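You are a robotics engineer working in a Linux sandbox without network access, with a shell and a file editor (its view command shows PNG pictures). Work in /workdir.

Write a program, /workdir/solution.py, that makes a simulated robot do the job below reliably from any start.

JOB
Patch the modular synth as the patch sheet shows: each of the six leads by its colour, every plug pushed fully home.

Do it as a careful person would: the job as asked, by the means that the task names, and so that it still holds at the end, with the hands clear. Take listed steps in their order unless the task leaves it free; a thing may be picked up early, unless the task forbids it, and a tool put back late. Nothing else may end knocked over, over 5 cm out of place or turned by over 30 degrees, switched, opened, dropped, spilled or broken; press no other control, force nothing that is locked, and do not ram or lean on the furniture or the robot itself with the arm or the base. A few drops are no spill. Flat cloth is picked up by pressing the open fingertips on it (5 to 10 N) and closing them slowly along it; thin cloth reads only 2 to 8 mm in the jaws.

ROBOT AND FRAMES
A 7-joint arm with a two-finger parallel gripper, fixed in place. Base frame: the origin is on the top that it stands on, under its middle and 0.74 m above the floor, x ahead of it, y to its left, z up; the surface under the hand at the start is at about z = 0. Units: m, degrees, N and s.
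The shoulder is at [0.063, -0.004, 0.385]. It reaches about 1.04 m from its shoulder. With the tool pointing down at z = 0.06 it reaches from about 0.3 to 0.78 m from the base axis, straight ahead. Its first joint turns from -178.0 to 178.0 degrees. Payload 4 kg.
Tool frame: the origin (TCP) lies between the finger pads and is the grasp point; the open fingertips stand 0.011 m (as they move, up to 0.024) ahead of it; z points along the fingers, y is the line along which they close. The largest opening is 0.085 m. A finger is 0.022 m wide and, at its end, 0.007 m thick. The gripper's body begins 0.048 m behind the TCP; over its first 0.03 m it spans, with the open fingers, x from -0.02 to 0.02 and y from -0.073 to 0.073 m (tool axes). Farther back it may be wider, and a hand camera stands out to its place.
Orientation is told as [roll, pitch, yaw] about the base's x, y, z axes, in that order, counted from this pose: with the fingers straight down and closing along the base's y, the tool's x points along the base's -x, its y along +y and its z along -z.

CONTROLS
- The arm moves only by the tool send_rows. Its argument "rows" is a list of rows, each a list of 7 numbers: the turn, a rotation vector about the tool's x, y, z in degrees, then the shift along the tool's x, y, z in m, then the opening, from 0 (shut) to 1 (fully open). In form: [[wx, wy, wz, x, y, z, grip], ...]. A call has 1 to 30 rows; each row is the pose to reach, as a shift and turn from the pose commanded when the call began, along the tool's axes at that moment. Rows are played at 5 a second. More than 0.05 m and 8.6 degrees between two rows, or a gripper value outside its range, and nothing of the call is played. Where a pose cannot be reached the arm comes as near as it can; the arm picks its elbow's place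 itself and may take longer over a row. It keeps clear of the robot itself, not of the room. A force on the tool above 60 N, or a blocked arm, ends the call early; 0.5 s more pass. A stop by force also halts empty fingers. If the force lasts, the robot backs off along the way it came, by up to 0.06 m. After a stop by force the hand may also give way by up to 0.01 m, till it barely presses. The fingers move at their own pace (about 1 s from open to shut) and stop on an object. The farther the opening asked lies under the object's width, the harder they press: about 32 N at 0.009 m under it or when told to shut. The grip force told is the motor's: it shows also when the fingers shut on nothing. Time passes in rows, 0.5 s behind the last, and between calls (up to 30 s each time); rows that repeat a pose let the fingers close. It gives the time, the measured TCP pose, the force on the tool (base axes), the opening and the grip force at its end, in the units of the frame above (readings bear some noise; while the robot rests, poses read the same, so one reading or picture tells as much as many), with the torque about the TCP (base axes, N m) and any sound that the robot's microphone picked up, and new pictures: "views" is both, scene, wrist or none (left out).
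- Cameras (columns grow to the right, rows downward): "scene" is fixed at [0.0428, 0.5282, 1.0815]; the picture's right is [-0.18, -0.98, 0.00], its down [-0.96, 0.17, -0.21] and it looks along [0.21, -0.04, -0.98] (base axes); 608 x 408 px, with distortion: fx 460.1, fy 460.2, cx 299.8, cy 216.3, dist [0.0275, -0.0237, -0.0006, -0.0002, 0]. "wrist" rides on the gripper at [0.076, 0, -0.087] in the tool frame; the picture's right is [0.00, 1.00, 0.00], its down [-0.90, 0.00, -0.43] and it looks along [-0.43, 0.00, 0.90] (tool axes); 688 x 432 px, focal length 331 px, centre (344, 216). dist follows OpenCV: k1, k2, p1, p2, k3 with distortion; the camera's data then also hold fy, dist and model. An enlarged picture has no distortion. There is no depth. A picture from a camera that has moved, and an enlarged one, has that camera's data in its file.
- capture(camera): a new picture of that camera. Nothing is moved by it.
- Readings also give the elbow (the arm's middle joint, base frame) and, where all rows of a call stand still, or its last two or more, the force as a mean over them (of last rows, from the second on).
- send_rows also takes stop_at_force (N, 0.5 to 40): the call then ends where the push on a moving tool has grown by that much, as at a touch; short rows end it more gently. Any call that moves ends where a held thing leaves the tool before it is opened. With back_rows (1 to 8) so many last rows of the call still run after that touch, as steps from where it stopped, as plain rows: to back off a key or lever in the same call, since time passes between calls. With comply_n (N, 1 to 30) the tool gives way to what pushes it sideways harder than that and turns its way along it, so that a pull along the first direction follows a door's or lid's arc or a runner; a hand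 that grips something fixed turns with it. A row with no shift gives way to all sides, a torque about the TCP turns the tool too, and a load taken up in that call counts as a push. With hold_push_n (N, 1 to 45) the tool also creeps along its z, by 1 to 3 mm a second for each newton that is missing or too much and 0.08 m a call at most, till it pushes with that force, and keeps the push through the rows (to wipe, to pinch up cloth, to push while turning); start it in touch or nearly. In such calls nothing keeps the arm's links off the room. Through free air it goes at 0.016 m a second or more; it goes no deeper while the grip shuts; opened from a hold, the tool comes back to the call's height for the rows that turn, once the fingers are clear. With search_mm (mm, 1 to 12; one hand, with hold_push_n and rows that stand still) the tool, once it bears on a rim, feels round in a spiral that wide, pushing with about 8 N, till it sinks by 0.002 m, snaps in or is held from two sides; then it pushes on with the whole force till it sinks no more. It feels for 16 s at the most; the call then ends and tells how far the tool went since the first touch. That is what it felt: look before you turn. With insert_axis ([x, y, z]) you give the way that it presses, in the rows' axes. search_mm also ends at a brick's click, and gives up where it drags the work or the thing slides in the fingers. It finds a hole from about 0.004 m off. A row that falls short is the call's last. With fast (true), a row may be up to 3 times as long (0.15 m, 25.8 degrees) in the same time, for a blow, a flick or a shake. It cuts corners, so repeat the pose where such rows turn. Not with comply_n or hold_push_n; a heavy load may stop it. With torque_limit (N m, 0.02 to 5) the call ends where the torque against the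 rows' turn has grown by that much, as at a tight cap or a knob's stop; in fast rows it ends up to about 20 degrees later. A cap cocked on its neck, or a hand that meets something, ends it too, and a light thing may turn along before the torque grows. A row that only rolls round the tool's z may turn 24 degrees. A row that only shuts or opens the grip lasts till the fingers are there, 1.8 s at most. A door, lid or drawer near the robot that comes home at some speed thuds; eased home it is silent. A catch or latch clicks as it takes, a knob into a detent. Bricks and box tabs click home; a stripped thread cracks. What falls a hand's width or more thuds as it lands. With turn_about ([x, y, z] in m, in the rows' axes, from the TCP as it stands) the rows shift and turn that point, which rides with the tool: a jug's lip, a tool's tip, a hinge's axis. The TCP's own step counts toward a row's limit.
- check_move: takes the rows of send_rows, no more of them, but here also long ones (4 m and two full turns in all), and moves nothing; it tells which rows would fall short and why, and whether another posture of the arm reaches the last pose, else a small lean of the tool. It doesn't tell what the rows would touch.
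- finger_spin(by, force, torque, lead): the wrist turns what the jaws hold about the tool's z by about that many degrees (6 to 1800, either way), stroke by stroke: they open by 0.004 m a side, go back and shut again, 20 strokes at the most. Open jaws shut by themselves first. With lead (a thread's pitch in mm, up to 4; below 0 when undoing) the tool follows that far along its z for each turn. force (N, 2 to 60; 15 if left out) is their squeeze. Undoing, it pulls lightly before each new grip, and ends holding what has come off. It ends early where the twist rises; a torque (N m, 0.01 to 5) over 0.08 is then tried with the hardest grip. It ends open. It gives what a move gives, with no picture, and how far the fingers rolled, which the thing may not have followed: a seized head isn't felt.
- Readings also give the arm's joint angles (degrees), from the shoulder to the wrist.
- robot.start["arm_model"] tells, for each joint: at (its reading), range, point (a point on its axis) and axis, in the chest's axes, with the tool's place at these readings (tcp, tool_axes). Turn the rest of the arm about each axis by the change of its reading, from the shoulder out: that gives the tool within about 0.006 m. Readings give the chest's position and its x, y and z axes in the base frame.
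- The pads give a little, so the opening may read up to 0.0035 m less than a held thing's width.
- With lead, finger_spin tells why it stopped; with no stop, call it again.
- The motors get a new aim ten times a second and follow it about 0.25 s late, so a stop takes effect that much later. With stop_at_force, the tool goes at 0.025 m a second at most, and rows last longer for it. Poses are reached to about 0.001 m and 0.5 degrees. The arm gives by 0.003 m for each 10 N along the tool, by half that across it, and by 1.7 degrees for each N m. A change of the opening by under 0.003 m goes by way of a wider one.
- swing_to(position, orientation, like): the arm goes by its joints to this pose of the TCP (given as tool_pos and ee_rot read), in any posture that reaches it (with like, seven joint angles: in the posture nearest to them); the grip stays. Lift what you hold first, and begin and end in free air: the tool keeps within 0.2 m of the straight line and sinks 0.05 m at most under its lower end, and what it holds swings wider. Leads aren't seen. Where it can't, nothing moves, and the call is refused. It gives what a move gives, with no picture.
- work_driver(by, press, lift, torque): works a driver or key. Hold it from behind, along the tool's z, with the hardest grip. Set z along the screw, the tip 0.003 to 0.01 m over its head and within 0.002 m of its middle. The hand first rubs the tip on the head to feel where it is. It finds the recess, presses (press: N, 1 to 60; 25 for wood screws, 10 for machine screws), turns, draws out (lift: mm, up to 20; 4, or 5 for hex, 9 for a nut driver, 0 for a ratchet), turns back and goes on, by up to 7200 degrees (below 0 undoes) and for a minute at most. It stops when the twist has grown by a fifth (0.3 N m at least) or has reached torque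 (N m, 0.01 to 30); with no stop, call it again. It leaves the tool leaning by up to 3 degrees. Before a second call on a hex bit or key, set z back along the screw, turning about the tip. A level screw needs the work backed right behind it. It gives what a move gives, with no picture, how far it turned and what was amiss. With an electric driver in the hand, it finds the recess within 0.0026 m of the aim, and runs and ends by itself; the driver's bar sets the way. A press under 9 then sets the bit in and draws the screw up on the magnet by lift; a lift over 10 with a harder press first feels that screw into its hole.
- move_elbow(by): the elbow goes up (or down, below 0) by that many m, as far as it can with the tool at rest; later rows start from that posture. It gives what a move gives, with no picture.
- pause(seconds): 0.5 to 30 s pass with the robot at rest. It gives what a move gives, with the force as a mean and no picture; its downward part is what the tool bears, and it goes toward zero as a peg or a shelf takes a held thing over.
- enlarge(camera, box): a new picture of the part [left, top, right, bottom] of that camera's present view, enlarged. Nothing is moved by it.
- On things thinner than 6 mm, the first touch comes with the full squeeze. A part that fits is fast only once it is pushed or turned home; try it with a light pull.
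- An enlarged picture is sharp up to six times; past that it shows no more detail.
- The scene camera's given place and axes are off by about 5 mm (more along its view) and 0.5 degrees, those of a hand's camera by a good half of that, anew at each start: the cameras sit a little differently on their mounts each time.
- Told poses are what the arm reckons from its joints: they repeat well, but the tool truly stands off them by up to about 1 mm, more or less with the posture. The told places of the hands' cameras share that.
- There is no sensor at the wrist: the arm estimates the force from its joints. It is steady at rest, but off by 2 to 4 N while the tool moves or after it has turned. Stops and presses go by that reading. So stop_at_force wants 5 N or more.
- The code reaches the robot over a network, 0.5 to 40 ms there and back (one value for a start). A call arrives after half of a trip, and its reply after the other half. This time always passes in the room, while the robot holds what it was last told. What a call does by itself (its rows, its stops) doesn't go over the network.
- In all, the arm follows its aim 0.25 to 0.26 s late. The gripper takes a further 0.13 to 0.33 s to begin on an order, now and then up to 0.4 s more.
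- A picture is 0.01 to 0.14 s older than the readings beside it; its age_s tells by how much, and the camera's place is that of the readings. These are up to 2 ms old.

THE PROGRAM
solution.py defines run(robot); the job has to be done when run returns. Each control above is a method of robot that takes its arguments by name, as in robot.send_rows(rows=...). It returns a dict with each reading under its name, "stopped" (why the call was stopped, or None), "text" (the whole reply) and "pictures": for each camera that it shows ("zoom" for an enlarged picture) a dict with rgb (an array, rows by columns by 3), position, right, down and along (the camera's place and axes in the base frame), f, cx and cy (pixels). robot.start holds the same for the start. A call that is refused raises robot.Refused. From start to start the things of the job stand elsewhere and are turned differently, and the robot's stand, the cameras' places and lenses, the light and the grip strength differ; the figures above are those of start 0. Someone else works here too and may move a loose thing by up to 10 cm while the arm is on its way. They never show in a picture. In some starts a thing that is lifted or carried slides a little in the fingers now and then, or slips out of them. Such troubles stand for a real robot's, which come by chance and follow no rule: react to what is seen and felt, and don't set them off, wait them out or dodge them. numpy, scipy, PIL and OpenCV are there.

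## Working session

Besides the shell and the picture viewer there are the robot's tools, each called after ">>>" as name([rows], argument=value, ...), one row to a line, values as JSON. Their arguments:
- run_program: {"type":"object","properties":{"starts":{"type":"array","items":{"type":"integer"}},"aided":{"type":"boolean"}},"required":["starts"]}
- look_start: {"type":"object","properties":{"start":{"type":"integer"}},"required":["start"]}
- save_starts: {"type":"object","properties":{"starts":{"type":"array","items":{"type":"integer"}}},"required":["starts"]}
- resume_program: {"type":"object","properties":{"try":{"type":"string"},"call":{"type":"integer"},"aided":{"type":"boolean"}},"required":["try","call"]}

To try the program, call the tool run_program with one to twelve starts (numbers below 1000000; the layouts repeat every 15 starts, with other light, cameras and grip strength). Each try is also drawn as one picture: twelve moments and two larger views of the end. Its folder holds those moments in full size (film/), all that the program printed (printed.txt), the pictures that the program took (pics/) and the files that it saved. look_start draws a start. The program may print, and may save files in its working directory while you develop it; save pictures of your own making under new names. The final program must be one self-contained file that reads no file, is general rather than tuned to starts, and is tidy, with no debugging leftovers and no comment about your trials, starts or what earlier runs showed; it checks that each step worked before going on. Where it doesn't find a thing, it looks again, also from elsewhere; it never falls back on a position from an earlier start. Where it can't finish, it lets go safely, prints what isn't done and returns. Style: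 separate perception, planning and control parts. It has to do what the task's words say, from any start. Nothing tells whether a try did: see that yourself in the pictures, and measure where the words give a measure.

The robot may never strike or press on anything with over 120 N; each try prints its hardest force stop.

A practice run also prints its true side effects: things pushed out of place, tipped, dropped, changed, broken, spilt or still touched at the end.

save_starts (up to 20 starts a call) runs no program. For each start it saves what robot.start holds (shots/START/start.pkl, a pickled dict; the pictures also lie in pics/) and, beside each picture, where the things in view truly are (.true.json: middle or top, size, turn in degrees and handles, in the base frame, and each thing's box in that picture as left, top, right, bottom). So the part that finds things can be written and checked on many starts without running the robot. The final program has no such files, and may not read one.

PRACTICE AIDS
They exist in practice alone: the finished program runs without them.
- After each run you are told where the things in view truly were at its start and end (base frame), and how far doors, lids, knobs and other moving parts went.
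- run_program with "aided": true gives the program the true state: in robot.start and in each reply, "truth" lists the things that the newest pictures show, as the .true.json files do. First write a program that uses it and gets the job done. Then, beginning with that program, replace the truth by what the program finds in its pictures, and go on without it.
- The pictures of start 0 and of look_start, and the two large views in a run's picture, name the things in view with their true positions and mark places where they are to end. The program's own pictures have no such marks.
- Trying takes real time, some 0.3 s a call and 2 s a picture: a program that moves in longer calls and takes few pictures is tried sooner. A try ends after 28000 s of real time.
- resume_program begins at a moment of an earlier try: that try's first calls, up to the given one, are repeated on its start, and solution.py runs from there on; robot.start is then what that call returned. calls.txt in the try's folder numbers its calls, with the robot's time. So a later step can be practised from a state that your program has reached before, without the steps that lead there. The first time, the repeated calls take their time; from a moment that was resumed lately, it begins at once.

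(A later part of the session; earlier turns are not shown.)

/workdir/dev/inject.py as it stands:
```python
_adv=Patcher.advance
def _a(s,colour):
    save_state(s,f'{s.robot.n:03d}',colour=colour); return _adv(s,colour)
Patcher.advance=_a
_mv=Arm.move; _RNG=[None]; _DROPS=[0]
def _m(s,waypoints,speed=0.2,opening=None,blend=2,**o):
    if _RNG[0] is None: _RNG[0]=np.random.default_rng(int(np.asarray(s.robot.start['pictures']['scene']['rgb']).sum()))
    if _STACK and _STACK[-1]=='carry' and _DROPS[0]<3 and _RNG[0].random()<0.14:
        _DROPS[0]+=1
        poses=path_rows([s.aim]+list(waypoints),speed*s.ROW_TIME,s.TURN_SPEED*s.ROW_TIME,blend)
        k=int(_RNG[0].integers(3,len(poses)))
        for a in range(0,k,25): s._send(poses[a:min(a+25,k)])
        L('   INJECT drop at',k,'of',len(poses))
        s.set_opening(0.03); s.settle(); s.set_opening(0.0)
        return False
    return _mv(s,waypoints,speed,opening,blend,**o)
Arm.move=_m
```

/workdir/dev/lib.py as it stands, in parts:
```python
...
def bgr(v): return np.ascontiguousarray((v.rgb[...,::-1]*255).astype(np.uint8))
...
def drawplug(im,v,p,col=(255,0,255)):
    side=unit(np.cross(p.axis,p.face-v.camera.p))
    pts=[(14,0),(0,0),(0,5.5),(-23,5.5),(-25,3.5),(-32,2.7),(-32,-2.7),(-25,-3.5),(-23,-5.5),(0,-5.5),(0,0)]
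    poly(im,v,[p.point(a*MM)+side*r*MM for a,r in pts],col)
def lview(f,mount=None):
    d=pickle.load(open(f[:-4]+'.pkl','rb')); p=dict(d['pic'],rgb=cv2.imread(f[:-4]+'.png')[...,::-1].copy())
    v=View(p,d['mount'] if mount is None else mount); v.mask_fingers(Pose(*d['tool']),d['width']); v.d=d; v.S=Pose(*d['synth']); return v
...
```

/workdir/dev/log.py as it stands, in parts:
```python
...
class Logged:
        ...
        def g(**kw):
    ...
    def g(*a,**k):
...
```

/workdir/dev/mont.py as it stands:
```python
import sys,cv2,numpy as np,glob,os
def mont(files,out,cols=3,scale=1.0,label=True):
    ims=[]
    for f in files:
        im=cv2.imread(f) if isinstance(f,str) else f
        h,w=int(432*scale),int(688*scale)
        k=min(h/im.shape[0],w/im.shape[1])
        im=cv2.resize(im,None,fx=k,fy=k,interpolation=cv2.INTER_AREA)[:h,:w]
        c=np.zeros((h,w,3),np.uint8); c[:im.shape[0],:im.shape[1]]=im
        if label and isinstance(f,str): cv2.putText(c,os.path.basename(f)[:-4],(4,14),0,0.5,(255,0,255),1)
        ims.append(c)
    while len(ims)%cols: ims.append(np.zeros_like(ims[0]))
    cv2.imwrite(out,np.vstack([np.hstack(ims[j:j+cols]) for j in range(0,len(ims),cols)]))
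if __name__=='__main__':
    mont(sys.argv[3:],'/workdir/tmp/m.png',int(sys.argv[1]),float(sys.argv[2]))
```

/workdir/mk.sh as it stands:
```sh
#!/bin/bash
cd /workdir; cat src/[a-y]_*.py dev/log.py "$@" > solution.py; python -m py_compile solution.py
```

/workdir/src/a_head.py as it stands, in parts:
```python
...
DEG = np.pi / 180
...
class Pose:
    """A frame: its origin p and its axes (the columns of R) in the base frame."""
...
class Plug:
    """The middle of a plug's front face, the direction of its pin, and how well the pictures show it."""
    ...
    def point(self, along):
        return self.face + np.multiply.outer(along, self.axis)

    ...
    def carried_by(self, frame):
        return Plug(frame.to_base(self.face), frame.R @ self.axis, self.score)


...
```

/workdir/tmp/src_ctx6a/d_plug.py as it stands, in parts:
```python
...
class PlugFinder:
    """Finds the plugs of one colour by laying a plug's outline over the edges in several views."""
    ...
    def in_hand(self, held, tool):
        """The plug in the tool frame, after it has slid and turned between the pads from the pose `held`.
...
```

View /workdir/runs/026_start9104/film.png

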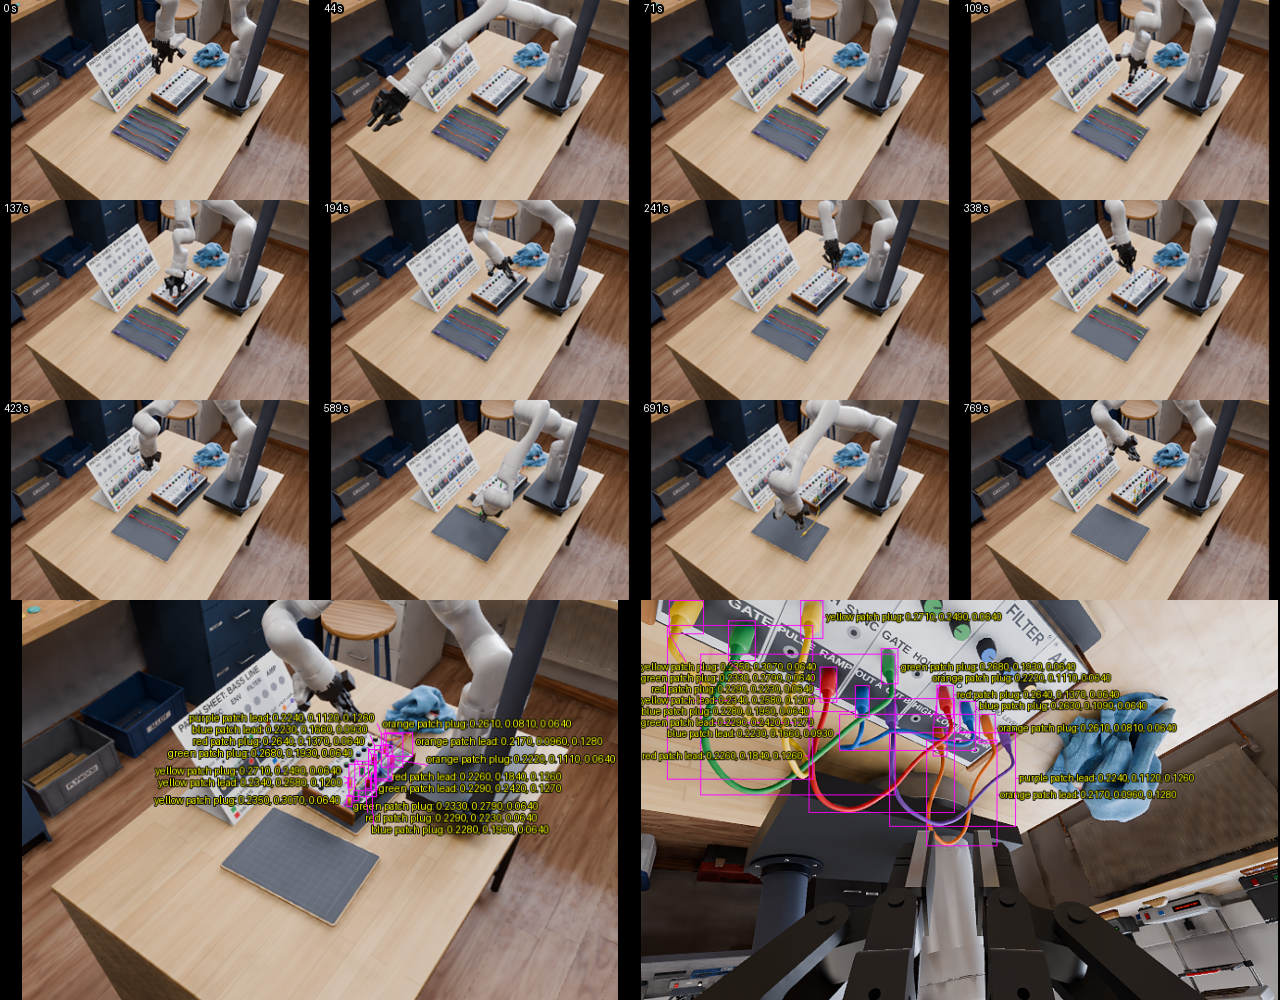

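```bash
cd /workdir && python dev/brief.py $(ls runs | grep ^026_) | cut -c1-260; ./mk.sh dev/inject.py
```

```text
=== 026_start9005

#165 T3.1/34/20 T1.1/80/0 blue (-2 29 5) az152 dip1 s0.54  T2.2/30/30 h32,-1,.41 h34,-0,.44 P
#320 T2.4/30/-20 yellow (-61 227 -40) az74 dip2 s0.54  T1.7/30/-10 h31,-0,.33 h38,0,.36 P h36,0,.39 P
picks 12 inspect min score 0.22 max z 0.5
=== 026_start9007

#166 T3.2/30/30 T0.4/80/0 blue (-3 42 5) az152 dip1 s0.55  T2.6/30/30 h31,1,.38 h31,0,.41 P
picks 12 inspect min score 0.21 max z 0.0
=== 026_start9010

picks 12 inspect min score 0.2 max z 0.5
=== 026_start9013

#163 T3.3/30/30 T1.0/80/0 blue (-4 27 3) az155 dip-1 s0.53  T2.3/30/30 h31,3,.42 h31,2,.42 P
picks 12 inspect min score 0.24 max z 1.0
=== 026_start9104

#50 Tnone T3.1/80/-40 orange (15 59 5) az158 dip-2 s0.52  T3.0/80/-40 h77,0,.36
#76 T4.0/30/40 orange (23 21 4) az154 dip-0 s0.50  T3.2/30/40 h33,8,.31 h31,7,.29 P
#135 T3.0/30/30 T0.5/80/0 purple (42 24 6) az170 dip10 s0.45  T2.0/30/30 h36,1,.28 h35,0,.36 P
#167 T1.6/30/0 blue (-223 133 -40) az97 dip0 s0.54  T1.4/30/0 h32,0,.38 h31,0,.31 P h31,0,.36 P
#198 T3.4/30/30 T0.8/80/0 blue (-3 27 4) az155 dip1 s0.53  T3.2/30/40 h32,5,.36 h31,3,.33 P
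#372 T1.4/30/0 yellow (-171 -65 -40) az178 dip9 s0.60  T1.0/30/0 h37,1,.32 h36,0,.35 P h36,0,.34 P
picks 13 inspect min score 0.16 max z 1.5
=== 026_start9116

#174 T3.3/30/30 T1.9/90/10 blue (-4 13 4) az159 dip1 s0.51  T2.2/30/30 h29,2,.35 h31,2,.35 P
picks 12 inspect min score 0.25 max z 1.0
```

>>> run_program(starts=[305,402,403,404,406,408], aided=true)

```text
start 305: the program ran to its end; ended at 941 s after 529 calls; force stops 0; side effects: none; picture: runs/027_start305/film.png
truly, at the start (base frame, m): yellow patch lead middle [0.322, 0.367, 0.012]; yellow patch plug middle [0.189, 0.373, 0.014], turned -92.0 degrees; yellow patch plug middle [0.454, 0.361, 0.014], turned -93.0 degrees; green patch lead middle [0.323, 0.407, 0.012]; green patch plug middle [0.191, 0.413, 0.014], turned -92.0 degrees; green patch plug middle [0.456, 0.401, 0.014], turned -93.0 degrees; red patch lead middle [0.325, 0.447, 0.012]; red patch plug middle [0.192, 0.453, 0.014], turned -92.0 degrees; red patch plug middle [0.458, 0.441, 0.014], turned -93.0 degrees; blue patch lead middle [0.327, 0.487, 0.012]; blue patch plug middle [0.194, 0.493, 0.014], turned -92.0 degrees; blue patch plug middle [0.46, 0.481, 0.014], turned -93.0 degrees; orange patch lead middle [0.329, 0.527, 0.012]; orange patch plug middle [0.196, 0.533, 0.014], turned -92.0 degrees; orange patch plug middle [0.461, 0.521, 0.014], turned -93.0 degrees; purple patch lead middle [0.33, 0.567, 0.012]
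truly, at the end (base frame, m): yellow patch lead middle [0.254, 0.249, 0.096]; yellow patch plug middle [0.298, 0.204, 0.064], turned -154.0 degrees; yellow patch plug middle [0.246, 0.249, 0.064], turned -52.0 degrees; green patch lead middle [0.26, 0.185, 0.128]; green patch plug middle [0.253, 0.222, 0.064], turned 158.0 degrees; green patch plug middle [0.311, 0.15, 0.064], turned -95.0 degrees; red patch lead middle [0.274, 0.137, 0.096]; red patch plug middle [0.324, 0.095, 0.064], turned 36.0 degrees; red patch plug middle [0.266, 0.168, 0.064], turned 90.0 degrees; blue patch lead middle [0.275, 0.111, 0.096]; blue patch plug middle [0.272, 0.14, 0.064], turned 160.0 degrees; blue patch plug middle [0.331, 0.068, 0.064], turned -53.0 degrees; orange patch lead middle [0.289, 0.047, 0.127]; orange patch plug middle [0.292, 0.059, 0.064], turned 162.0 degrees; orange patch plug middle [0.337, 0.041, 0.064], turned -118.0 degrees; purple patch lead middle [0.292, 0.06, 0.126]
Setback: the orange plug slipped on its way.
Setback: the red plug slipped on its way.
Setback: the red plug was held up on its way.
All six leads are patched.

start 402: the program ran to its end; ended at 969 s after 569 calls; force stops 0; side effects: none; picture: runs/027_start402/film.png
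truly, at the start (base frame, m): yellow patch lead middle [0.313, 0.394, 0.012]; yellow patch plug middle [0.181, 0.38, 0.014], turned -84.0 degrees; yellow patch plug middle [0.446, 0.408, 0.014], turned -84.0 degrees; green patch lead middle [0.309, 0.434, 0.012]; green patch plug middle [0.177, 0.42, 0.014], turned -84.0 degrees; green patch plug middle [0.441, 0.448, 0.014], turned -84.0 degrees; red patch lead middle [0.305, 0.474, 0.012]; red patch plug middle [0.173, 0.46, 0.014], turned -84.0 degrees; red patch plug middle [0.437, 0.488, 0.014], turned -84.0 degrees; blue patch lead middle [0.3, 0.514, 0.012]; blue patch plug middle [0.168, 0.499, 0.014], turned -84.0 degrees; blue patch plug middle [0.433, 0.528, 0.014], turned -84.0 degrees; orange patch lead middle [0.296, 0.553, 0.012]; orange patch plug middle [0.164, 0.539, 0.014], turned -84.0 degrees; orange patch plug middle [0.428, 0.568, 0.014], turned -84.0 degrees; purple patch lead middle [0.292, 0.593, 0.012]
truly, at the end (base frame, m): yellow patch lead middle [0.274, 0.217, 0.11]; yellow patch plug middle [0.293, 0.216, 0.064], turned -173.0 degrees; yellow patch plug middle [0.256, 0.274, 0.064], turned -67.0 degrees; green patch lead middle [0.25, 0.206, 0.127]; green patch plug middle [0.254, 0.246, 0.064], turned 146.0 degrees; green patch plug middle [0.29, 0.16, 0.064], turned -97.0 degrees; red patch lead middle [0.246, 0.152, 0.125]; red patch plug middle [0.251, 0.19, 0.064], turned 143.0 degrees; red patch plug middle [0.287, 0.104, 0.064], turned -69.0 degrees; blue patch lead middle [0.246, 0.133, 0.092]; blue patch plug middle [0.25, 0.163, 0.064], turned 148.0 degrees; blue patch plug middle [0.285, 0.076, 0.064], turned -69.0 degrees; orange patch lead middle [0.238, 0.064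, 0.126]; orange patch plug middle [0.245, 0.079, 0.064], turned 144.0 degrees; orange patch plug middle [0.284, 0.048, 0.064], turned -108.0 degrees; purple patch lead middle [0.245, 0.08, 0.125]
Setback: the purple plug slipped on its way.
Setback: the purple plug slipped on its way.
Setback: the purple plug slipped on its way.
Setback: the blue plug slipped on its way.
All six leads are patched.

start 403: the program ran to its end; ended at 1101 s after 662 calls; force stops 0; side effects: none; picture: runs/027_start403/film.png
truly, at the start (base frame, m): yellow patch lead middle [0.306, 0.433, 0.012]; yellow patch plug middle [0.173, 0.437, 0.014], turned -92.0 degrees; yellow patch plug middle [0.439, 0.429, 0.014], turned -92.0 degrees; green patch lead middle [0.307, 0.473, 0.012]; green patch plug middle [0.175, 0.477, 0.014], turned -92.0 degrees; green patch plug middle [0.44, 0.469, 0.014], turned -92.0 degrees; red patch lead middle [0.309, 0.514, 0.012]; red patch plug middle [0.176, 0.517, 0.014], turned -92.0 degrees; red patch plug middle [0.442, 0.509, 0.014], turned -92.0 degrees; blue patch lead middle [0.31, 0.553, 0.012]; blue patch plug middle [0.177, 0.557, 0.014], turned -92.0 degrees; blue patch plug middle [0.443, 0.549, 0.014], turned -92.0 degrees; orange patch lead middle [0.311, 0.593, 0.012]; orange patch plug middle [0.178, 0.597, 0.014], turned -92.0 degrees; orange patch plug middle [0.444, 0.589, 0.014], turned -92.0 degrees; purple patch lead middle [0.312, 0.633, 0.012]
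truly, at the end (base frame, m): yellow patch lead middle [0.216, 0.267, 0.12]; yellow patch plug middle [0.268, 0.249, 0.064], turned -140.0 degrees; yellow patch plug middle [0.218, 0.296, 0.064], turned -53.0 degrees; green patch lead middle [0.228, 0.228, 0.127]; green patch plug middle [0.223, 0.268, 0.064], turned 162.0 degrees; green patch plug middle [0.28, 0.194, 0.064], turned -97.0 degrees; red patch lead middle [0.239, 0.175, 0.125]; red patch plug middle [0.235, 0.213, 0.064], turned 151.0 degrees; red patch plug middle [0.291, 0.139, 0.064], turned -53.0 degrees; blue patch lead middle [0.243, 0.157, 0.092]; blue patch plug middle [0.24, 0.186, 0.064], turned 178.0 degrees; blue patch plug middle [0.297, 0.112, 0.064], turned -56.0 degrees; orange patch lead middle [0.254, 0.079, 0.122]; orange patch plug middle [0.257, 0.104, 0.064], turned -179.0 degrees; orange patch plug middle [0.302, 0.084, 0.064], turned -71.0 degrees; purple patch lead middle [0.258, 0.105, 0.126]
Setback: the jaws do not hold the orange plug well.
Setback: the jaws do not hold the purple plug well.
Setback: the purple plug slipped on its way.
Setback: the purple plug was held up on its way.
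Setback: the blue plug slipped on its way.
Setback: the jaws do not hold the blue plug well.
All six leads are patched.

start 404: the program ran to its end; ended at 949 s after 534 calls; force stops 0; side effects: none; picture: runs/027_start404/film.png
truly, at the start (base frame, m): yellow patch lead middle [0.256, 0.397, 0.012]; yellow patch plug middle [0.124, 0.388, 0.014], turned -86.0 degrees; yellow patch plug middle [0.389, 0.405, 0.014], turned -87.0 degrees; green patch lead middle [0.254, 0.436, 0.012]; green patch plug middle [0.121, 0.428, 0.014], turned -86.0 degrees; green patch plug middle [0.387, 0.445, 0.014], turned -87.0 degrees; red patch lead middle [0.251, 0.476, 0.012]; red patch plug middle [0.119, 0.468, 0.014], turned -86.0 degrees; red patch plug middle [0.384, 0.484, 0.014], turned -87.0 degrees; blue patch lead middle [0.249, 0.516, 0.012]; blue patch plug middle [0.116, 0.508, 0.014], turned -86.0 degrees; blue patch plug middle [0.382, 0.524, 0.014], turned -87.0 degrees; orange patch lead middle [0.247, 0.556, 0.012]; orange patch plug middle [0.114, 0.548, 0.014], turned -86.0 degrees; orange patch plug middle [0.379, 0.564, 0.014], turned -87.0 degrees; purple patch lead middle [0.244, 0.596, 0.012]
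truly, at the end (base frame, m): yellow patch lead middle [0.239, 0.255, 0.119]; yellow patch plug middle [0.271, 0.249, 0.064], turned 169.0 degrees; yellow patch plug middle [0.235, 0.307, 0.064], turned -66.0 degrees; green patch lead middle [0.231, 0.241, 0.129]; green patch plug middle [0.233, 0.279, 0.064], turned 158.0 degrees; green patch plug middle [0.268, 0.193, 0.064], turned -97.0 degrees; red patch lead middle [0.223, 0.185, 0.124]; red patch plug middle [0.23, 0.223, 0.064], turned 143.0 degrees; red patch plug middle [0.264, 0.137, 0.064], turned -66.0 degrees; blue patch lead middle [0.224, 0.167, 0.092]; blue patch plug middle [0.228, 0.196, 0.064], turned 146.0 degrees; blue patch plug middle [0.263, 0.109, 0.064], turned -68.0 degrees; orange patch lead middle [0.215, 0.095, 0.126]; orange patch plug middle [0.223, 0.112, 0.064], turned 154.0 degrees; orange patch plug middle [0.261, 0.081, 0.064], turned -110.0 degrees; purple patch lead middle [0.224, 0.112, 0.127]
Setback: the orange plug slipped on its way.
Setback: the jaws do not hold the orange plug well.
Setback: the orange plug slipped on its way.
Setback: the purple plug slipped on its way.
All six leads are patched.

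start 406: the program ran to its end; ended at 848 s after 478 calls; force stops 0; side effects: none; picture: runs/027_start406/film.png
truly, at the start (base frame, m): yellow patch lead middle [0.322, 0.339, 0.012]; yellow patch plug middle [0.189, 0.338, 0.014], turned -90.0 degrees; yellow patch plug middle [0.455, 0.34, 0.014], turned -90.0 degrees; green patch lead middle [0.322, 0.379, 0.012]; green patch plug middle [0.188, 0.378, 0.014], turned -90.0 degrees; green patch plug middle [0.454, 0.38, 0.014], turned -90.0 degrees; red patch lead middle [0.321, 0.419, 0.012]; red patch plug middle [0.188, 0.418, 0.014], turned -90.0 degrees; red patch plug middle [0.454, 0.42, 0.014], turned -90.0 degrees; blue patch lead middle [0.321, 0.459, 0.012]; blue patch plug middle [0.188, 0.458, 0.014], turned -90.0 degrees; blue patch plug middle [0.454, 0.46, 0.014], turned -90.0 degrees; orange patch lead middle [0.321, 0.499, 0.012]; orange patch plug middle [0.188, 0.498, 0.014], turned -90.0 degrees; orange patch plug middle [0.454, 0.5, 0.014], turned -90.0 degrees; purple patch lead middle [0.32, 0.539, 0.012]
truly, at the end (base frame, m): yellow patch lead middle [0.28, 0.175, 0.122]; yellow patch plug middle [0.324, 0.156, 0.064], turned -170.0 degrees; yellow patch plug middle [0.286, 0.213, 0.064], turned -65.0 degrees; green patch lead middle [0.281, 0.147, 0.124]; green patch plug middle [0.285, 0.185, 0.064], turned 141.0 degrees; green patch plug middle [0.322, 0.1, 0.064], turned -110.0 degrees; red patch lead middle [0.277, 0.091, 0.124]; red patch plug middle [0.283, 0.129, 0.064], turned 134.0 degrees; red patch plug middle [0.32, 0.044, 0.064], turned -65.0 degrees; blue patch lead middle [0.277, 0.072, 0.102]; blue patch plug middle [0.282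, 0.101, 0.064], turned 146.0 degrees; blue patch plug middle [0.32, 0.016, 0.064], turned -66.0 degrees; orange patch lead middle [0.274, 0.0, 0.128]; orange patch plug middle [0.279, 0.017, 0.064], turned 164.0 degrees; orange patch plug middle [0.319, -0.012, 0.064], turned -109.0 degrees; purple patch lead middle [0.281, 0.017, 0.127]
Setback: the orange plug slipped on its way.
Setback: the orange plug slipped on its way.
All six leads are patched.

start 408: the program ran to its end; ended at 1088 s after 649 calls; force stops 0; side effects: none; picture: runs/027_start408/film.png
truly, at the start (base frame, m): yellow patch lead middle [0.52, 0.108, 0.012]; yellow patch plug middle [0.446, 0.218, 0.014], turned -146.0 degrees; yellow patch plug middle [0.594, -0.003, 0.014], turned -146.0 degrees; green patch lead middle [0.553, 0.13, 0.012]; green patch plug middle [0.48, 0.241, 0.014], turned -146.0 degrees; green patch plug middle [0.627, 0.019, 0.014], turned -146.0 degrees; red patch lead middle [0.587, 0.152, 0.012]; red patch plug middle [0.513, 0.263, 0.014], turned -146.0 degrees; red patch plug middle [0.66, 0.041, 0.014], turned -146.0 degrees; blue patch lead middle [0.62, 0.174, 0.012]; blue patch plug middle [0.546, 0.285, 0.014], turned -146.0 degrees; blue patch plug middle [0.694, 0.063, 0.014], turned -146.0 degrees; orange patch lead middle [0.653, 0.196, 0.012]; orange patch plug middle [0.58, 0.307, 0.014], turned -146.0 degrees; orange patch plug middle [0.727, 0.086, 0.014], turned -146.0 degrees; purple patch lead middle [0.687, 0.218, 0.012]
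truly, at the end (base frame, m): yellow patch lead middle [0.358, 0.056, 0.097]; yellow patch plug middle [0.356, -0.007, 0.064], turned 155.0 degrees; yellow patch plug middle [0.352, 0.061, 0.064], turned -97.0 degrees; green patch lead middle [0.316, 0.006, 0.128]; green patch plug middle [0.337, 0.038, 0.064], turned 117.0 degrees; green patch plug middle [0.325, -0.055, 0.064], turned -142.0 degrees; red patch lead middle [0.284, -0.04, 0.125]; red patch plug middle [0.306, -0.009, 0.064], turned 93.0 degrees; red patch plug middle [0.295, -0.102, 0.064], turned -95.0 degrees; blue patch lead middle [0.274, -0.056, 0.092]; blue patch plug middle [0.292, -0.033, 0.064], turned 117.0 degrees; blue patch plug middle [0.28, -0.125, 0.064], turned -98.0 degrees; orange patch lead middle [0.256, -0.117, 0.138]; orange patch plug middle [0.265, -0.149, 0.064], turned -72.0 degrees; orange patch plug middle [0.246, -0.104, 0.064], turned 46.0 degrees; purple patch lead middle [0.252, -0.104, 0.128]
Setback: the orange plug slipped on its way.
Setback: the orange plug slipped on its way.
Setback: the jaws do not hold the orange plug well.
Setback: the jaws do not hold the orange plug well.
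Setback: the orange plug is not where it was.
Setback: the purple plug slipped on its way.
All six leads are patched.
```

```bash
cd /workdir && rm -rf tmp/src_ctx7a && cp -r src tmp/src_ctx7a && cat dev/sub.py && awk 'length>120 {print FILENAME":"FNR": "length": "$0}' src/*.py
```

```text
def sub(p,*pairs):
    p='/workdir/'+(p if '/' in p else 'src/'+p); s=open(p).read()
    for a,b in pairs:
        assert s.count(a)==1,(p,a,s.count(a))
        s=s.replace(a,b)
    open(p,'w').write(s)
src/d_plug.py:34: 121:     offsets = np.column_stack([along, radius * np.cos(angle), radius * np.sin(angle)]) @ np.stack([axes, side, front], 1)
src/d_plug.py:37: 126:     return faces[:, None] + offsets, np.column_stack([sideways, forward]) @ flat, np.column_stack([-forward, sideways]) @ flat
src/d_plug.py:83: 126:             a, b, c, d = (view.sample(shades, points + way * step * direction) for direction in directions for way in (-1, 1))
src/d_plug.py:84: 123:             across, along, seen = distance(a[..., :3], b[..., :3]), distance(c[..., :3], d[..., :3]), a[..., 3] * b[..., 3]
src/d_plug.py:92: 122:         return self.edge_share(faces, axes, reach) * (np.maximum(self.colour_drop(faces, axes, 1.2 * MM), 0) / 0.4) ** 0.4
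src/d_plug.py:143: 123:                      for span, step in (ranges.get(name, (0, 1)) for name in ("ahead", "aside", "deeper", "yaw", "pitch"))]
src/d_plug.py:191: 124:                 faces = point + self.random.uniform(4, 19, (400, 1)) * MM * axes + self.random.normal(0, 1.2 * MM, (400, 3))
src/m_plan.py:84: 129:         wanted, now = np.arccos(np.clip([(a ** 2 + b ** 2 - self.WRIST_ROOM ** 2) / 2, to_wrist @ to_shoulder] / (a * b), -1, 1))
src/m_plan.py:183: 129:             room.boxes = dict(self.boxes, loops=(synth, np.subtract(low, 40 * MM), np.add(high, (40 * MM, 0, self.LOOP_HEIGHT))))
src/n_path.py:6: 121:     lengths = [max(distance(a.p, b.p) / step, a.angle_to(b) / turn_step, 1e-6) for a, b in zip(waypoints, waypoints[1:])]
src/o_transfer.py:38: 124:     return np.vstack([p[:1], p[leg] + share * (p[leg + 1] - p[leg])]), np.vstack([R[:1], R[leg] @ turn(share * turns[leg])])
src/o_transfer.py:65: 121:         hover = hover.turned(-max(self.STEEP + np.arcsin(hover.R[2, 2]), 0) * np.sign(hover.R[2, 0]) * side, plug.middle)
src/o_transfer.py:142: 126:     q, index = kinematics.postures(p[:, 0], R[:, 0], SWIVELS) if swing else (np.tile(current, (len(p), 1)), np.arange(len(p)))
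src/o_transfer.py:168: 124:     p, R = map(np.array, zip(*[sampled([start] + delivery.route(room.kinematics, held, start, lean)) for lean, _ in leans]))
src/o_transfer.py:179: 122:     """Points of the synth's frame round which a plug is sought: first where it should be, then on and round the synth."""
src/o_transfer.py:184: 129:     return [expected] + [np.r_[spot, -PANEL_HEIGHT / 2] for spot in sorted(spots, key=lambda spot: distance(spot, expected[:2]))]
src/t_job.py:48: 126:             posture = plan_view(self.room.with_loops(), arm.posture, arm.camera, target, line, arm.opening, taken, lengthwise)
src/t_job.py:56: 127:         self.move([self.arm.aim.shifted(max(Room.UNSURVEYED_HEIGHT + 0.05 - self.arm.aim.p[2], 0) * UP)], opening=PICK_OPENING)
src/t_job.py:93: 122:         for lines in [(0, 0, 1), (0, 0.7, 1), (-0.7, 0, 1)], [(0.5, 0.5, 1), (-0.5, 0.5, 1)], [(0.6, 0, 1), (0, -0.4, 1)]:
src/t_job.py:110: 126:             if any(len(find_jacks(view, self.synth, free, 3 * MM)) > len(free) / 2 for view in self.views_of(middle, [line])):
src/t_job.py:112: 123:         views = self.views_of(middle, 0.4 * unit([(0.3, 0.3, 1), (-0.3, 0.3, 1)]) @ self.synth.R.T) + [self.arm.overview()]
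src/t_job.py:236: 126:                     raise Setback(f"the {colour} plug " + ("was held up" if self.holds_plug() else "slipped") + " on its way")
src/t_job.py:262: 175:             L('   probe target', _mm((target - place) @ self.synth.R), 'tip', _mm((arm.pose.to_base(held.point(PIN_LENGTH)) - place) @ self.synth.R), insertion.jack in mouths)
```

```bash
cd /workdir && python dev/brief.py $(ls runs | grep ^027_) | cut -c1-220; grep -c INJECT runs/027_*/log.txt; grep -h "heard" runs/027_*/log.txt | grep -o "heard:.*" | sort | uniq -c
```

```text
=== 027_start305

#24 T1.0/30/0 orange (-212 273 -39) az74 dip-0 s0.49  T0.5/30/0 h30,0,.34 !INJECT drop at 13 of 31 SETBACK: the orange plug slipped on its way
#80 T3.8/43/10 T1.8/80/10 orange (6 48 5) az164 dip-0 s0.44  T1.0/30/10 h31,1,.37 h30,0,.38 P
#197 T3.2/30/30 T1.2/80/0 blue (-3 35 3) az154 dip-0 s0.54  T2.0/34/20 h36,-1,.43 h36,-1,.38 P
#230 T1.7/30/-10 red (-136 251 -40) az75 dip-2 s0.56  T1.6/30/-10 h30,-1,.35 !INJECT drop at 9 of 31 !heard: thud SETBACK: the red plug slipped on its way
#256 T4.5/30/40 red (-71 -44 -49) az255 dip1 s0.57  T4.1/30/40 h33,7,.41 h33,6,.40 P
#299 T1.0/30/20 red (-36 28 -25) az147 dip57 s0.42  T0.5/30/20 h29,2,.23 !INJECT drop at 8 of 11 SETBACK: the red plug was held up on its way
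#451 T3.9/43/30 T0.3/80/0 yellow (-178 -8 -40) az164 dip1 s0.57  T0.2/80/0 h76,-0,.30
picks 16 inspect min score 0.2 max z 0.0
=== 027_start402

#56 T2.6/30/10 orange (14 40 4) az164 dip-1 s0.41  T1.8/30/20 h28,0,.25 h28,-0,.28 P
#114 T2.4/30/20 purple (44 25 6) az169 dip11 s0.44  T1.9/30/30 h33,-0,.30 !INJECT drop at 11 of 17 SETBACK: the purple plug slipped on its way
#145 Tnone T0.6/80/0 purple (85 15 8) az137 dip15 s0.36  T0.6/80/0 h78,-0,.24
#171 T2.4/30/20 purple (48 26 6) az169 dip16 s0.42  T1.9/30/30 h35,-0,.29 !INJECT drop at 6 of 13 SETBACK: the purple plug slipped on its way
#203 Tnone T0.5/80/0 purple (91 -3 12) az136 dip31 s0.49  T0.4/80/0 h80,0,.28
#229 T2.2/30/20 purple (49 25 7) az173 dip17 s0.40  T1.7/30/20 h34,0,.34 !INJECT drop at 15 of 16 SETBACK: the purple plug slipped on its way
#291 T1.6/30/0 blue (-262 163 -40) az99 dip3 s0.53  T1.3/30/0 h34,1,.37 !#306  in row 11: the held thing left the tool; the commanded pose is now the measured one SETBACK: the blue plug slipped on its way
#343 T3.2/30/30 T1.3/80/0 blue (-3 18 6) az162 dip2 s0.49  T2.2/30/30 h32,1,.38 h32,0,.31 P
picks 18 inspect min score 0.22 max z 1.5
=== 027_start403

#35 T0.9/30/0 orange (-242 279 -40) az76 dip1 s0.46  T0.6/30/0 h30,-0,.30 SETBACK: the jaws do not hold the orange plug well
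#61 T0.9/30/110 orange (223 39 12) az212 dip89 s0.22  T0.6/30/180 h32,-1,.23 h36,-0,.28 P
#124 T3.2/38/10 T1.4/90/0 orange (23 37 5) az162 dip-1 s0.34  T1.6/30/20 h31,2,.34 h30,2,.37 P
#183 T4.9/43/30 T1.3/100/0 purple (45 12 5) az169 dip3 s0.31  T0.8/80/0 SETBACK: the jaws do not hold the purple plug well
#208 T2.7/34/10 purple (46 12 6) az169 dip7 s0.35  T1.4/30/20 h36,-1,.26 !INJECT drop at 8 of 13 SETBACK: the purple plug slipped on its way
#241 Tnone T0.5/80/0 purple (102 7 7) az124 dip18 s0.37  T0.4/80/0 h77,0,.19 !INJECT drop at 10 of 11 SETBACK: the purple plug was held up on its way
#329 T3.9/34/30 T1.5/80/10 blue (-3 31 5) az156 dip1 s0.40  T2.2/30/30 h31,3,.34 !INJECT drop at 15 of 17 SETBACK: the blue plug slipped on its way
#361 T3.5/30/-40 T0.3/80/0 blue (26 44 7) az109 dip10 s0.33  T0.2/80/0 SETBACK: the jaws do not hold the blue plug well
#386 T3.5/30/-40 T0.2/80/0 blue (25 45 8) az108 dip13 s0.35  T0.2/80/0 h72,-0,.21
#469 T1.5/30/0 red (-43 17 -18) az180 dip38 s0.46  T0.5/30/10 h30,4,.25 h30,3,.40 P
#499 T0.8/30/0 green (-125 252 -41) az76 dip1 s0.42  T0.5/30/0 h31,-0,.29 h31,-0,.21 P h33,-0,.23 P
#562 T1.8/30/-10 yellow (-86 242 -41) az76 dip1 s0.42  T1.6/30/-10 h31,-1,.28 h31,-1,.31 P h31,-1,.32 P
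#600 T2.5/34/0 yellow (-177 -15 -41) az162 dip2 s0.51  T2.0/30/0 h32,-0,.28 h32,-0,.34 Pblind h31,-0,.31 Pblind h28,-0,.30 Pblind
picks 19 inspect min score 0.18 max z 0.5
=== 027_start404

#50 T3.0/30/20 orange (17 31 5) az162 dip0 s0.51  T2.4/30/30 h31,6,.27 !INJECT drop at 7 of 17 SETBACK: the orange plug slipped on its way
#80 T4.0/30/40 T1.3/80/0 orange (51 41 4) az146 dip-1 s0.49  T3.5/30/40 SETBACK: the jaws do not hold the orange plug well
#104 T3.1/30/30 T1.7/80/0 orange (40 41 5) az153 dip3 s0.48  T3.1/30/40 h33,8,.38 !INJECT drop at 3 of 17 SETBACK: the orange plug slipped on its way
#136 T3.1/30/30 T1.0/80/0 orange (31 33 4) az156 dip-1 s0.55  T2.7/30/30 h30,3,.40 h30,2,.31 P
#192 T3.0/30/30 T0.6/80/0 purple (44 21 6) az169 dip10 s0.46  T2.1/30/30 h35,-1,.33 !INJECT drop at 8 of 13 SETBACK: the purple plug slipped on its way
#225 T5.5/34/-40 T0.6/80/0 purple (123 7 8) az110 dip16 s0.48  T0.7/80/0 h78,0,.28
#251 T3.7/30/40 purple (55 24 7) az158 dip13 s0.46  T3.4/30/40 h39,0,.30 h38,0,.33 P
#307 T3.2/30/30 T0.6/80/0 blue (-3 31 5) az156 dip-0 s0.58  T2.8/30/30 h29,2,.32 h30,1,.35 P
picks 17 inspect min score 0.25 max z 1.0
=== 027_start406

#24 T1.0/30/0 orange (-292 158 -39) az92 dip1 s0.53  T0.6/30/0 h31,-0,.34 !#38  in row 9: the held thing left the tool; the commanded pose is now the measured one SETBACK: the orange plug slipped on its way
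#75 T1.8/30/0 orange (13 23 4) az168 dip-0 s0.48  T1.1/30/10 h30,0,.28 !INJECT drop at 9 of 17 SETBACK: the orange plug slipped on its way
#106 T3.9/30/40 T0.9/90/0 orange (79 42 4) az127 dip-0 s0.42  T0.8/90/0 h91,-0,.27
#250 T3.1/30/30 T1.4/80/0 blue (-4 8 4) az162 dip-1 s0.50  T2.2/30/30 h29,3,.31 h29,2,.34 P
#426 T3.0/30/40 yellow (-171 -65 -41) az176 dip7 s0.56  T1.7/30/10 h37,2,.33 h37,1,.30 P
picks 15 inspect min score 0.24 max z 1.0
=== 027_start408

#23 T1.0/30/0 orange (-220 304 -40) az66 dip-1 s0.52  T0.6/30/0 h29,0,.34 !INJECT drop at 7 of 31 !heard: thud SETBACK: the orange plug slipped on its way
#54 Tnone T0.6/80/0 orange (-19 193 -49) az359 dip-3 s0.27  T0.4/80/0 h83,0,.18 !INJECT drop at 5 of 27 SETBACK: the orange plug slipped on its way
#83 T1.8/34/20 orange (-34 203 -50) az351 dip-5 s0.26  T1.3/30/20 SETBACK: the jaws do not hold the orange plug well
#106 T0.5/30/0 orange (-34 203 -50) az6 dip-10 s0.25  T1.4/34/0 SETBACK: the jaws do not hold the orange plug well
#129 T1.3/30/-10 SETBACK: the orange plug is not where it was
#210 T4.4/43/10 orange (-146 -10 -55) az245 dip-5 s0.30  T2.0/30/0 h25,0,.32 h27,0,.28 P
#245 T4.5/30/-40 orange (33 36 5) az114 dip0 s0.38  T4.6/30/-40 h30,-5,.34 h32,-4,.36 P
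#303 T1.7/30/20 purple (35 30 7) az180 dip14 s0.50  T0.9/30/10 h32,-0,.45 !INJECT drop at 3 of 13 SETBACK: the purple plug slipped on its way
#391 T3.0/34/20 T1.1/80/0 blue (-4 39 4) az155 dip-0 s0.55  T2.2/30/30 h31,1,.42 h32,1,.37 P
#571 T3.9/43/10 T0.2/80/0 yellow (-176 -4 -40) az159 dip-1 s0.49  T0.1/80/0 h77,0,.28
picks 19 inspect min score 0.22 max z 0.0
runs/027_start305/log.txt:3
runs/027_start402/log.txt:3
runs/027_start403/log.txt:3
runs/027_start404/log.txt:3
runs/027_start406/log.txt:1
runs/027_start408/log.txt:3
     72 heard: snap stopped in row 10: it sank and bears again, or is held from two sides; the commanded pose is now the measured one
      2 heard: thud
```

```bash
cd /workdir && for r in 027_start403 027_start404; do echo == $r; grep -B9 "look_at_grip SETBACK" runs/$r/log.txt | cut -c1-230; done
```

```text
== 027_start403
      #50 pause t=88.8 p=(1.2 88.3 315.5) F=[-0.4, -0.3, -0.8] w=0.0107 q=[35, 16, -22, 96, 7, 70, -78]
      #51 send_rows16 t=92.5 p=(94.3 82.0 147.8) F=[-2.0, -1.3, -2.3] w=0.0107 q=[12, 31, -24, 114, 0, 47, -53]
      #52 send_rows15 t=96.2 p=(231.8 54.3 51.8) F=[-0.1, -1.2, -1.5] w=0.0107 q=[-11, 50, -22, 114, 5, 47, -30]
      #53 pause t=98.2 p=(231.6 54.1 51.7) F=[0.3, -0.9, -0.9] w=0.0107 q=[-11, 50, -22, 114, 5, 47, -30]
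    carry orange -> -0.3218 0.1s
      #54 pause t=99.2 p=(231.6 54.1 51.7) F=[0.3, -0.9, -0.9] w=0.0107 q=[-11, 50, -22, 114, 5, 47, -30]
      #55 enlarge
        true orange c(14.9 39.2 5.0) az169|349 dip0 
        true orange c(223.2 39.4 28.0) az71|251 dip90 tool c(-2.6 -0.0 29.0) pitch30.5 yaw-0.2 | pitch30.5 yaw-0.2
     look_at_grip SETBACK the jaws do not hold the orange plug well
--
     look_at_plug purple -> Plug[c(45.9 12.7 5.2) az169 dip3 s0.31] 0.7s
     plan_transfer -> Transfer[c0.8 slant80 skew0 lean195 [ 27  28 -25 130  25  23  11]] 0.1s
      #197 send_rows6 t=332.4 p=(50.7 12.0 45.5) F=[-1.1, -1.5, 1.3] w=0.0215 q=[44, 37, -8, 138, 35, 1, 6]
      #198 send_rows10 t=334.9 p=(51.2 11.6 24.2) F=[2.0, 0.1, 5.3] w=0.0215 q=[48, 41, -2, 138, 34, -5, 6]
   depth (-0.0 0.4 -1.4)
      #199 send_rows1 t=336.6 p=(51.4 10.7 24.3) F=[-1.2, 1.1, 10.6] w=0.0107 q=[49, 41, -1, 139, 34, -6, 6]
      #200 send_rows4 t=337.9 p=(52.0 11.7 45.4) F=[2.3, 2.1, -0.2] w=0.0107 q=[44, 37, -7, 138, 35, 0, 6]
      #201 pause t=338.9 p=(51.8 11.9 45.7) F=[1.8, 1.5, 0.3] w=0.0107 q=[44, 37, -7, 138, 35, 0, 6]
      #202 enlarge
     look_at_grip SETBACK the jaws do not hold the purple plug well
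--
     plan_transfer -> Transfer[c0.2 slant80 skew0 lean195 [ 56  33  15 116 -15  42   0]] 0.1s
      #375 send_rows6 t=618.2 p=(26.1 43.9 48.4) F=[0.9, 1.0, -3.3] w=0.022 q=[60, 38, 10, 126, -21, 17, -2]
      #376 send_rows10 t=620.7 p=(27.5 40.4 24.7) F=[-0.6, -0.7, -0.7] w=0.022 q=[58, 42, 7, 127, -22, 12, -1]
   depth (-0.4 -0.3 -3.9)
      #377 send_rows1 t=622.0 p=(27.5 40.4 24.7) F=[-0.2, -0.8, -1.0] w=0.0107 q=[58, 42, 7, 127, -22, 12, -1]
      #378 send_rows4 t=623.3 p=(27.7 40.7 48.5) F=[-0.1, -0.3, -1.6] w=0.0107 q=[60, 38, 9, 127, -21, 17, -2]
      #379 pause t=624.3 p=(27.7 40.7 48.7) F=[-0.2, -0.3, -1.4] w=0.0107 q=[60, 38, 9, 127, -21, 17, -2]
      #380 enlarge
        true blue c(25.6 46.2 31.0) az23|203 dip17 tool c(5.8 -0.2 17.7) pitch15.2 yaw72.6 | pitch-14.8 yaw-72.2
     look_at_grip SETBACK the jaws do not hold the blue plug well
== 027_start404
        true orange c(51.8 41.5 4.9) az146|326 dip0 
      plugs_in orange -> [Plug[c(51.5 41.5 4.6) az146 dip-1 s0.49]] 0.7s
     look_at_plug orange -> Plug[c(51.5 41.5 4.6) az146 dip-1 s0.49] 0.7s
     plan_transfer -> Transfer[c3.5 slant30 skew40 lean135 [-26  52 -48 129   5  17  80]] 0.6s
      #94 send_rows6 t=164.5 p=(72.6 38.3 40.5) F=[-0.6, 0.4, 0.1] w=0.032 q=[-47, 91, -44, 140, 25, -10, 99]
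      #95 send_rows10 t=167.1 p=(72.5 39.0 20.0) F=[1.0, -0.2, 1.8] w=0.032 q=[-47, 93, -42, 138, 27, -10, 100] stopped in row 10: the force on the tool changed by as much as was asked; the commanded pose now lies on the row's lin
   depth (-0.1 0.1 -0.4)
      #96 send_rows1 t=168.6 p=(72.6 39.1 20.9) F=[0.4, -0.9, 3.6] w=0.0101 q=[-48, 93, -42, 138, 27, -10, 100]
      #97 send_rows4 t=169.9 p=(72.5 39.3 39.7) F=[1.2, 0.6, 0.1] w=0.0085 q=[-47, 90, -43, 141, 26, -11, 99]
     look_at_grip SETBACK the jaws do not hold the orange plug well
```

```bash
cd /workdir && cat dev/t_hand2.py; cat dev/lib.py | head -60; cat dev/herr.py
```

```text
from lib import *
from multiprocessing import Pool
import random
cv2.setNumThreads(1)
def one(f):
    v=lview(f); v.visible[:]=1; c=v.d['colour']; tool=Pose(*v.d['tool']); g=Plug(*v.d['held'])
    o=random.choice([k for k in HUES if k!=c])
    return c,o,round(PlugFinder([v],o).in_hand(g,tool).score,2)
fs=[f for f in sorted(glob.glob('../runs/018_start11[27]/v*.pkl')) if 'look_at_grip' in pickle.load(open(f,'rb'))['stack']][::3]
print(Pool(2).map(one,fs))
import glob,json,pickle,time,sys,os
for f in sorted(glob.glob('/workdir/src/[a-y]_*.py')): exec(compile(open(f).read(),f,'exec'))
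np.set_printoptions(precision=4,suppress=True,linewidth=170)
from mont import mont
def load(f):
    c=json.load(open(f[:-4]+'.json')); c['rgb']=cv2.imread(f)[...,::-1].copy(); return c
def bgr(v): return np.ascontiguousarray((v.rgb[...,::-1]*255).astype(np.uint8))
def poly(im,v,P,col=(0,255,0),closed=False): cv2.polylines(im,[(v.project(np.array(P,float))*16).clip(-1e6,1e6).astype(np.int32)],closed,col,1,cv2.LINE_AA,4)
CAMERA=Pose(np.array([0.0757,0,-0.0873]),Rotation.from_matrix(np.array([[0,1,0],[-.9032,0,-.4293],[-.4293,0,.9032]]).T).as_matrix())
def wview(f,mount=np.zeros(6),w=0.02):
    v=View(load(f),np.array(mount)); R=v.told.R@CAMERA.R.T; v.tool=Pose(v.told.p-R@CAMERA.p,R)
    if w is not None: v.mask_fingers(v.tool,w)
    return v
def drawplug(im,v,p,col=(255,0,255)):
    side=unit(np.cross(p.axis,p.face-v.camera.p))
    pts=[(14,0),(0,0),(0,5.5),(-23,5.5),(-25,3.5),(-32,2.7),(-32,-2.7),(-25,-3.5),(-23,-5.5),(0,-5.5),(0,0)]
    poly(im,v,[p.point(a*MM)+side*r*MM for a,r in pts],col)
def lview(f,mount=None):
    d=pickle.load(open(f[:-4]+'.pkl','rb')); p=dict(d['pic'],rgb=cv2.imread(f[:-4]+'.png')[...,::-1].copy())
    v=View(p,d['mount'] if mount is None else mount); v.mask_fingers(Pose(*d['tool']),d['width']); v.d=d; v.S=Pose(*d['synth']); return v
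def true_plugs(v,colour):
    out=[]
    for t in v.d['truth'] or []:
        if t['name']==colour+' patch plug':
            az,dip=(t['yaw']+90)*DEG,(90-t.get('tilt',0))*DEG
            out.append([Plug(np.array(t['centre'])+0.009*a,a) for a in (heading(az,-dip),-heading(az,-dip))])
    return out
import sys,re,numpy as np
R=[]
for r in sys.argv[1:]:
    t=None;dep='';pl=''
    for l in open(f'/workdir/runs/{r}/log.txt'):
        s=l.strip()
        m=re.match(r'#(\d+)',s)
        if m: n=m[1]; t=None
        if s.startswith('depth'): dep=s[6:]
        if s.startswith('look_at_plug') and 'dip' in s: pl=s.split(') ')[1].split(']')[0]
        m=re.search(r'tool c\(([^)]*)\) (.*)',s)
        if m: t=(np.array(m[1].split(),float),[tuple(map(float,x)) for x in re.findall(r'pitch(\S+) yaw(\S+)',m[2])])
        m=re.search(r'look_at_grip (\w+) -> \[Held\[c\(([^)]*)\) pitch(\S+) yaw(\S+) s([\d.]+)',s)
        if m and t and t[1]:
            c=np.array(m[2].split(),float); p=float(m[3]); tp=min(t[1],key=lambda a:abs(a[0]-p))
            R.append(((c-t[0])@[-.57,0,.82],p-tp[0],f'{r} v{n} {m[1]} {pl} touch {dep} pitch {p} s{m[5]} true c {t[0]}'))
E=np.array([r[:2] for r in R]); print(len(R),'mean',E.mean(0),'sd',E.std(0))
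for r in sorted(R,key=lambda r:-abs(r[0]))[:22]: print(f'{r[0]:.1f} {r[1]:.1f}',r[2])
```

```bash
cd /workdir/dev && cat > t_h3.py <<'E'
from lib import *
ims=[]
for f in sys.argv[1:]:
    v=lview(f); v.visible[:]=1; c=v.d['colour']; tool=Pose(*v.d['tool']); g=Plug(*v.d['held'])
    h=PlugFinder([v],c).in_hand(g,tool)
    print(f,c,'c',h.point(-.009)*1000,'pitch',np.arctan2(h.axis[0],h.axis[2])/DEG,'score',h.score,'guess',g.point(-.009)*1000)
    im=bgr(v); drawplug(im,v,h.carried_by(tool)); n=f'../tmp/h{len(ims)}.png'; cv2.imwrite(n,im); ims.append(n)
os.system('python mont.py 3 0.9 '+' '.join(ims))
E
python t_h3.py ../runs/027_start403/v055.pkl ../runs/027_start403/v202.pkl ../runs/027_start403/v380.pkl; cat mont.py
```

```text
../runs/027_start403/v055.pkl orange c [-3.2138  0.2679 26.341 ] pitch 31.623798185709582 score 0.16808936689199588 guess [-2.5452  0.5261 27.8359]
../runs/027_start403/v202.pkl purple c [ 1.5624 -0.1903 20.8882] pitch 75.69737240291632 score 0.15315664877951646 guess [ 3.3897  0.0012 20.7752]
../runs/027_start403/v380.pkl blue c [ 0.0937  1.4649 19.2005] pitch 77.92932946097963 score 0.17175400847907638 guess [ 3.5864 -0.0174 19.6018]
import sys,cv2,numpy as np,glob,os
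def mont(files,out,cols=3,scale=1.0,label=True):
    ims=[]
    for f in files:
        im=cv2.imread(f) if isinstance(f,str) else f
        h,w=int(432*scale),int(688*scale)
        k=min(h/im.shape[0],w/im.shape[1])
        im=cv2.resize(im,None,fx=k,fy=k,interpolation=cv2.INTER_AREA)[:h,:w]
        c=np.zeros((h,w,3),np.uint8); c[:im.shape[0],:im.shape[1]]=im
        if label and isinstance(f,str): cv2.putText(c,os.path.basename(f)[:-4],(4,14),0,0.5,(255,0,255),1)
        ims.append(c)
    while len(ims)%cols: ims.append(np.zeros_like(ims[0]))
    cv2.imwrite(out,np.vstack([np.hstack(ims[j:j+cols]) for j in range(0,len(ims),cols)]))
if __name__=='__main__':
    mont(sys.argv[3:],'/workdir/tmp/m.png',int(sys.argv[1]),float(sys.argv[2]))
```

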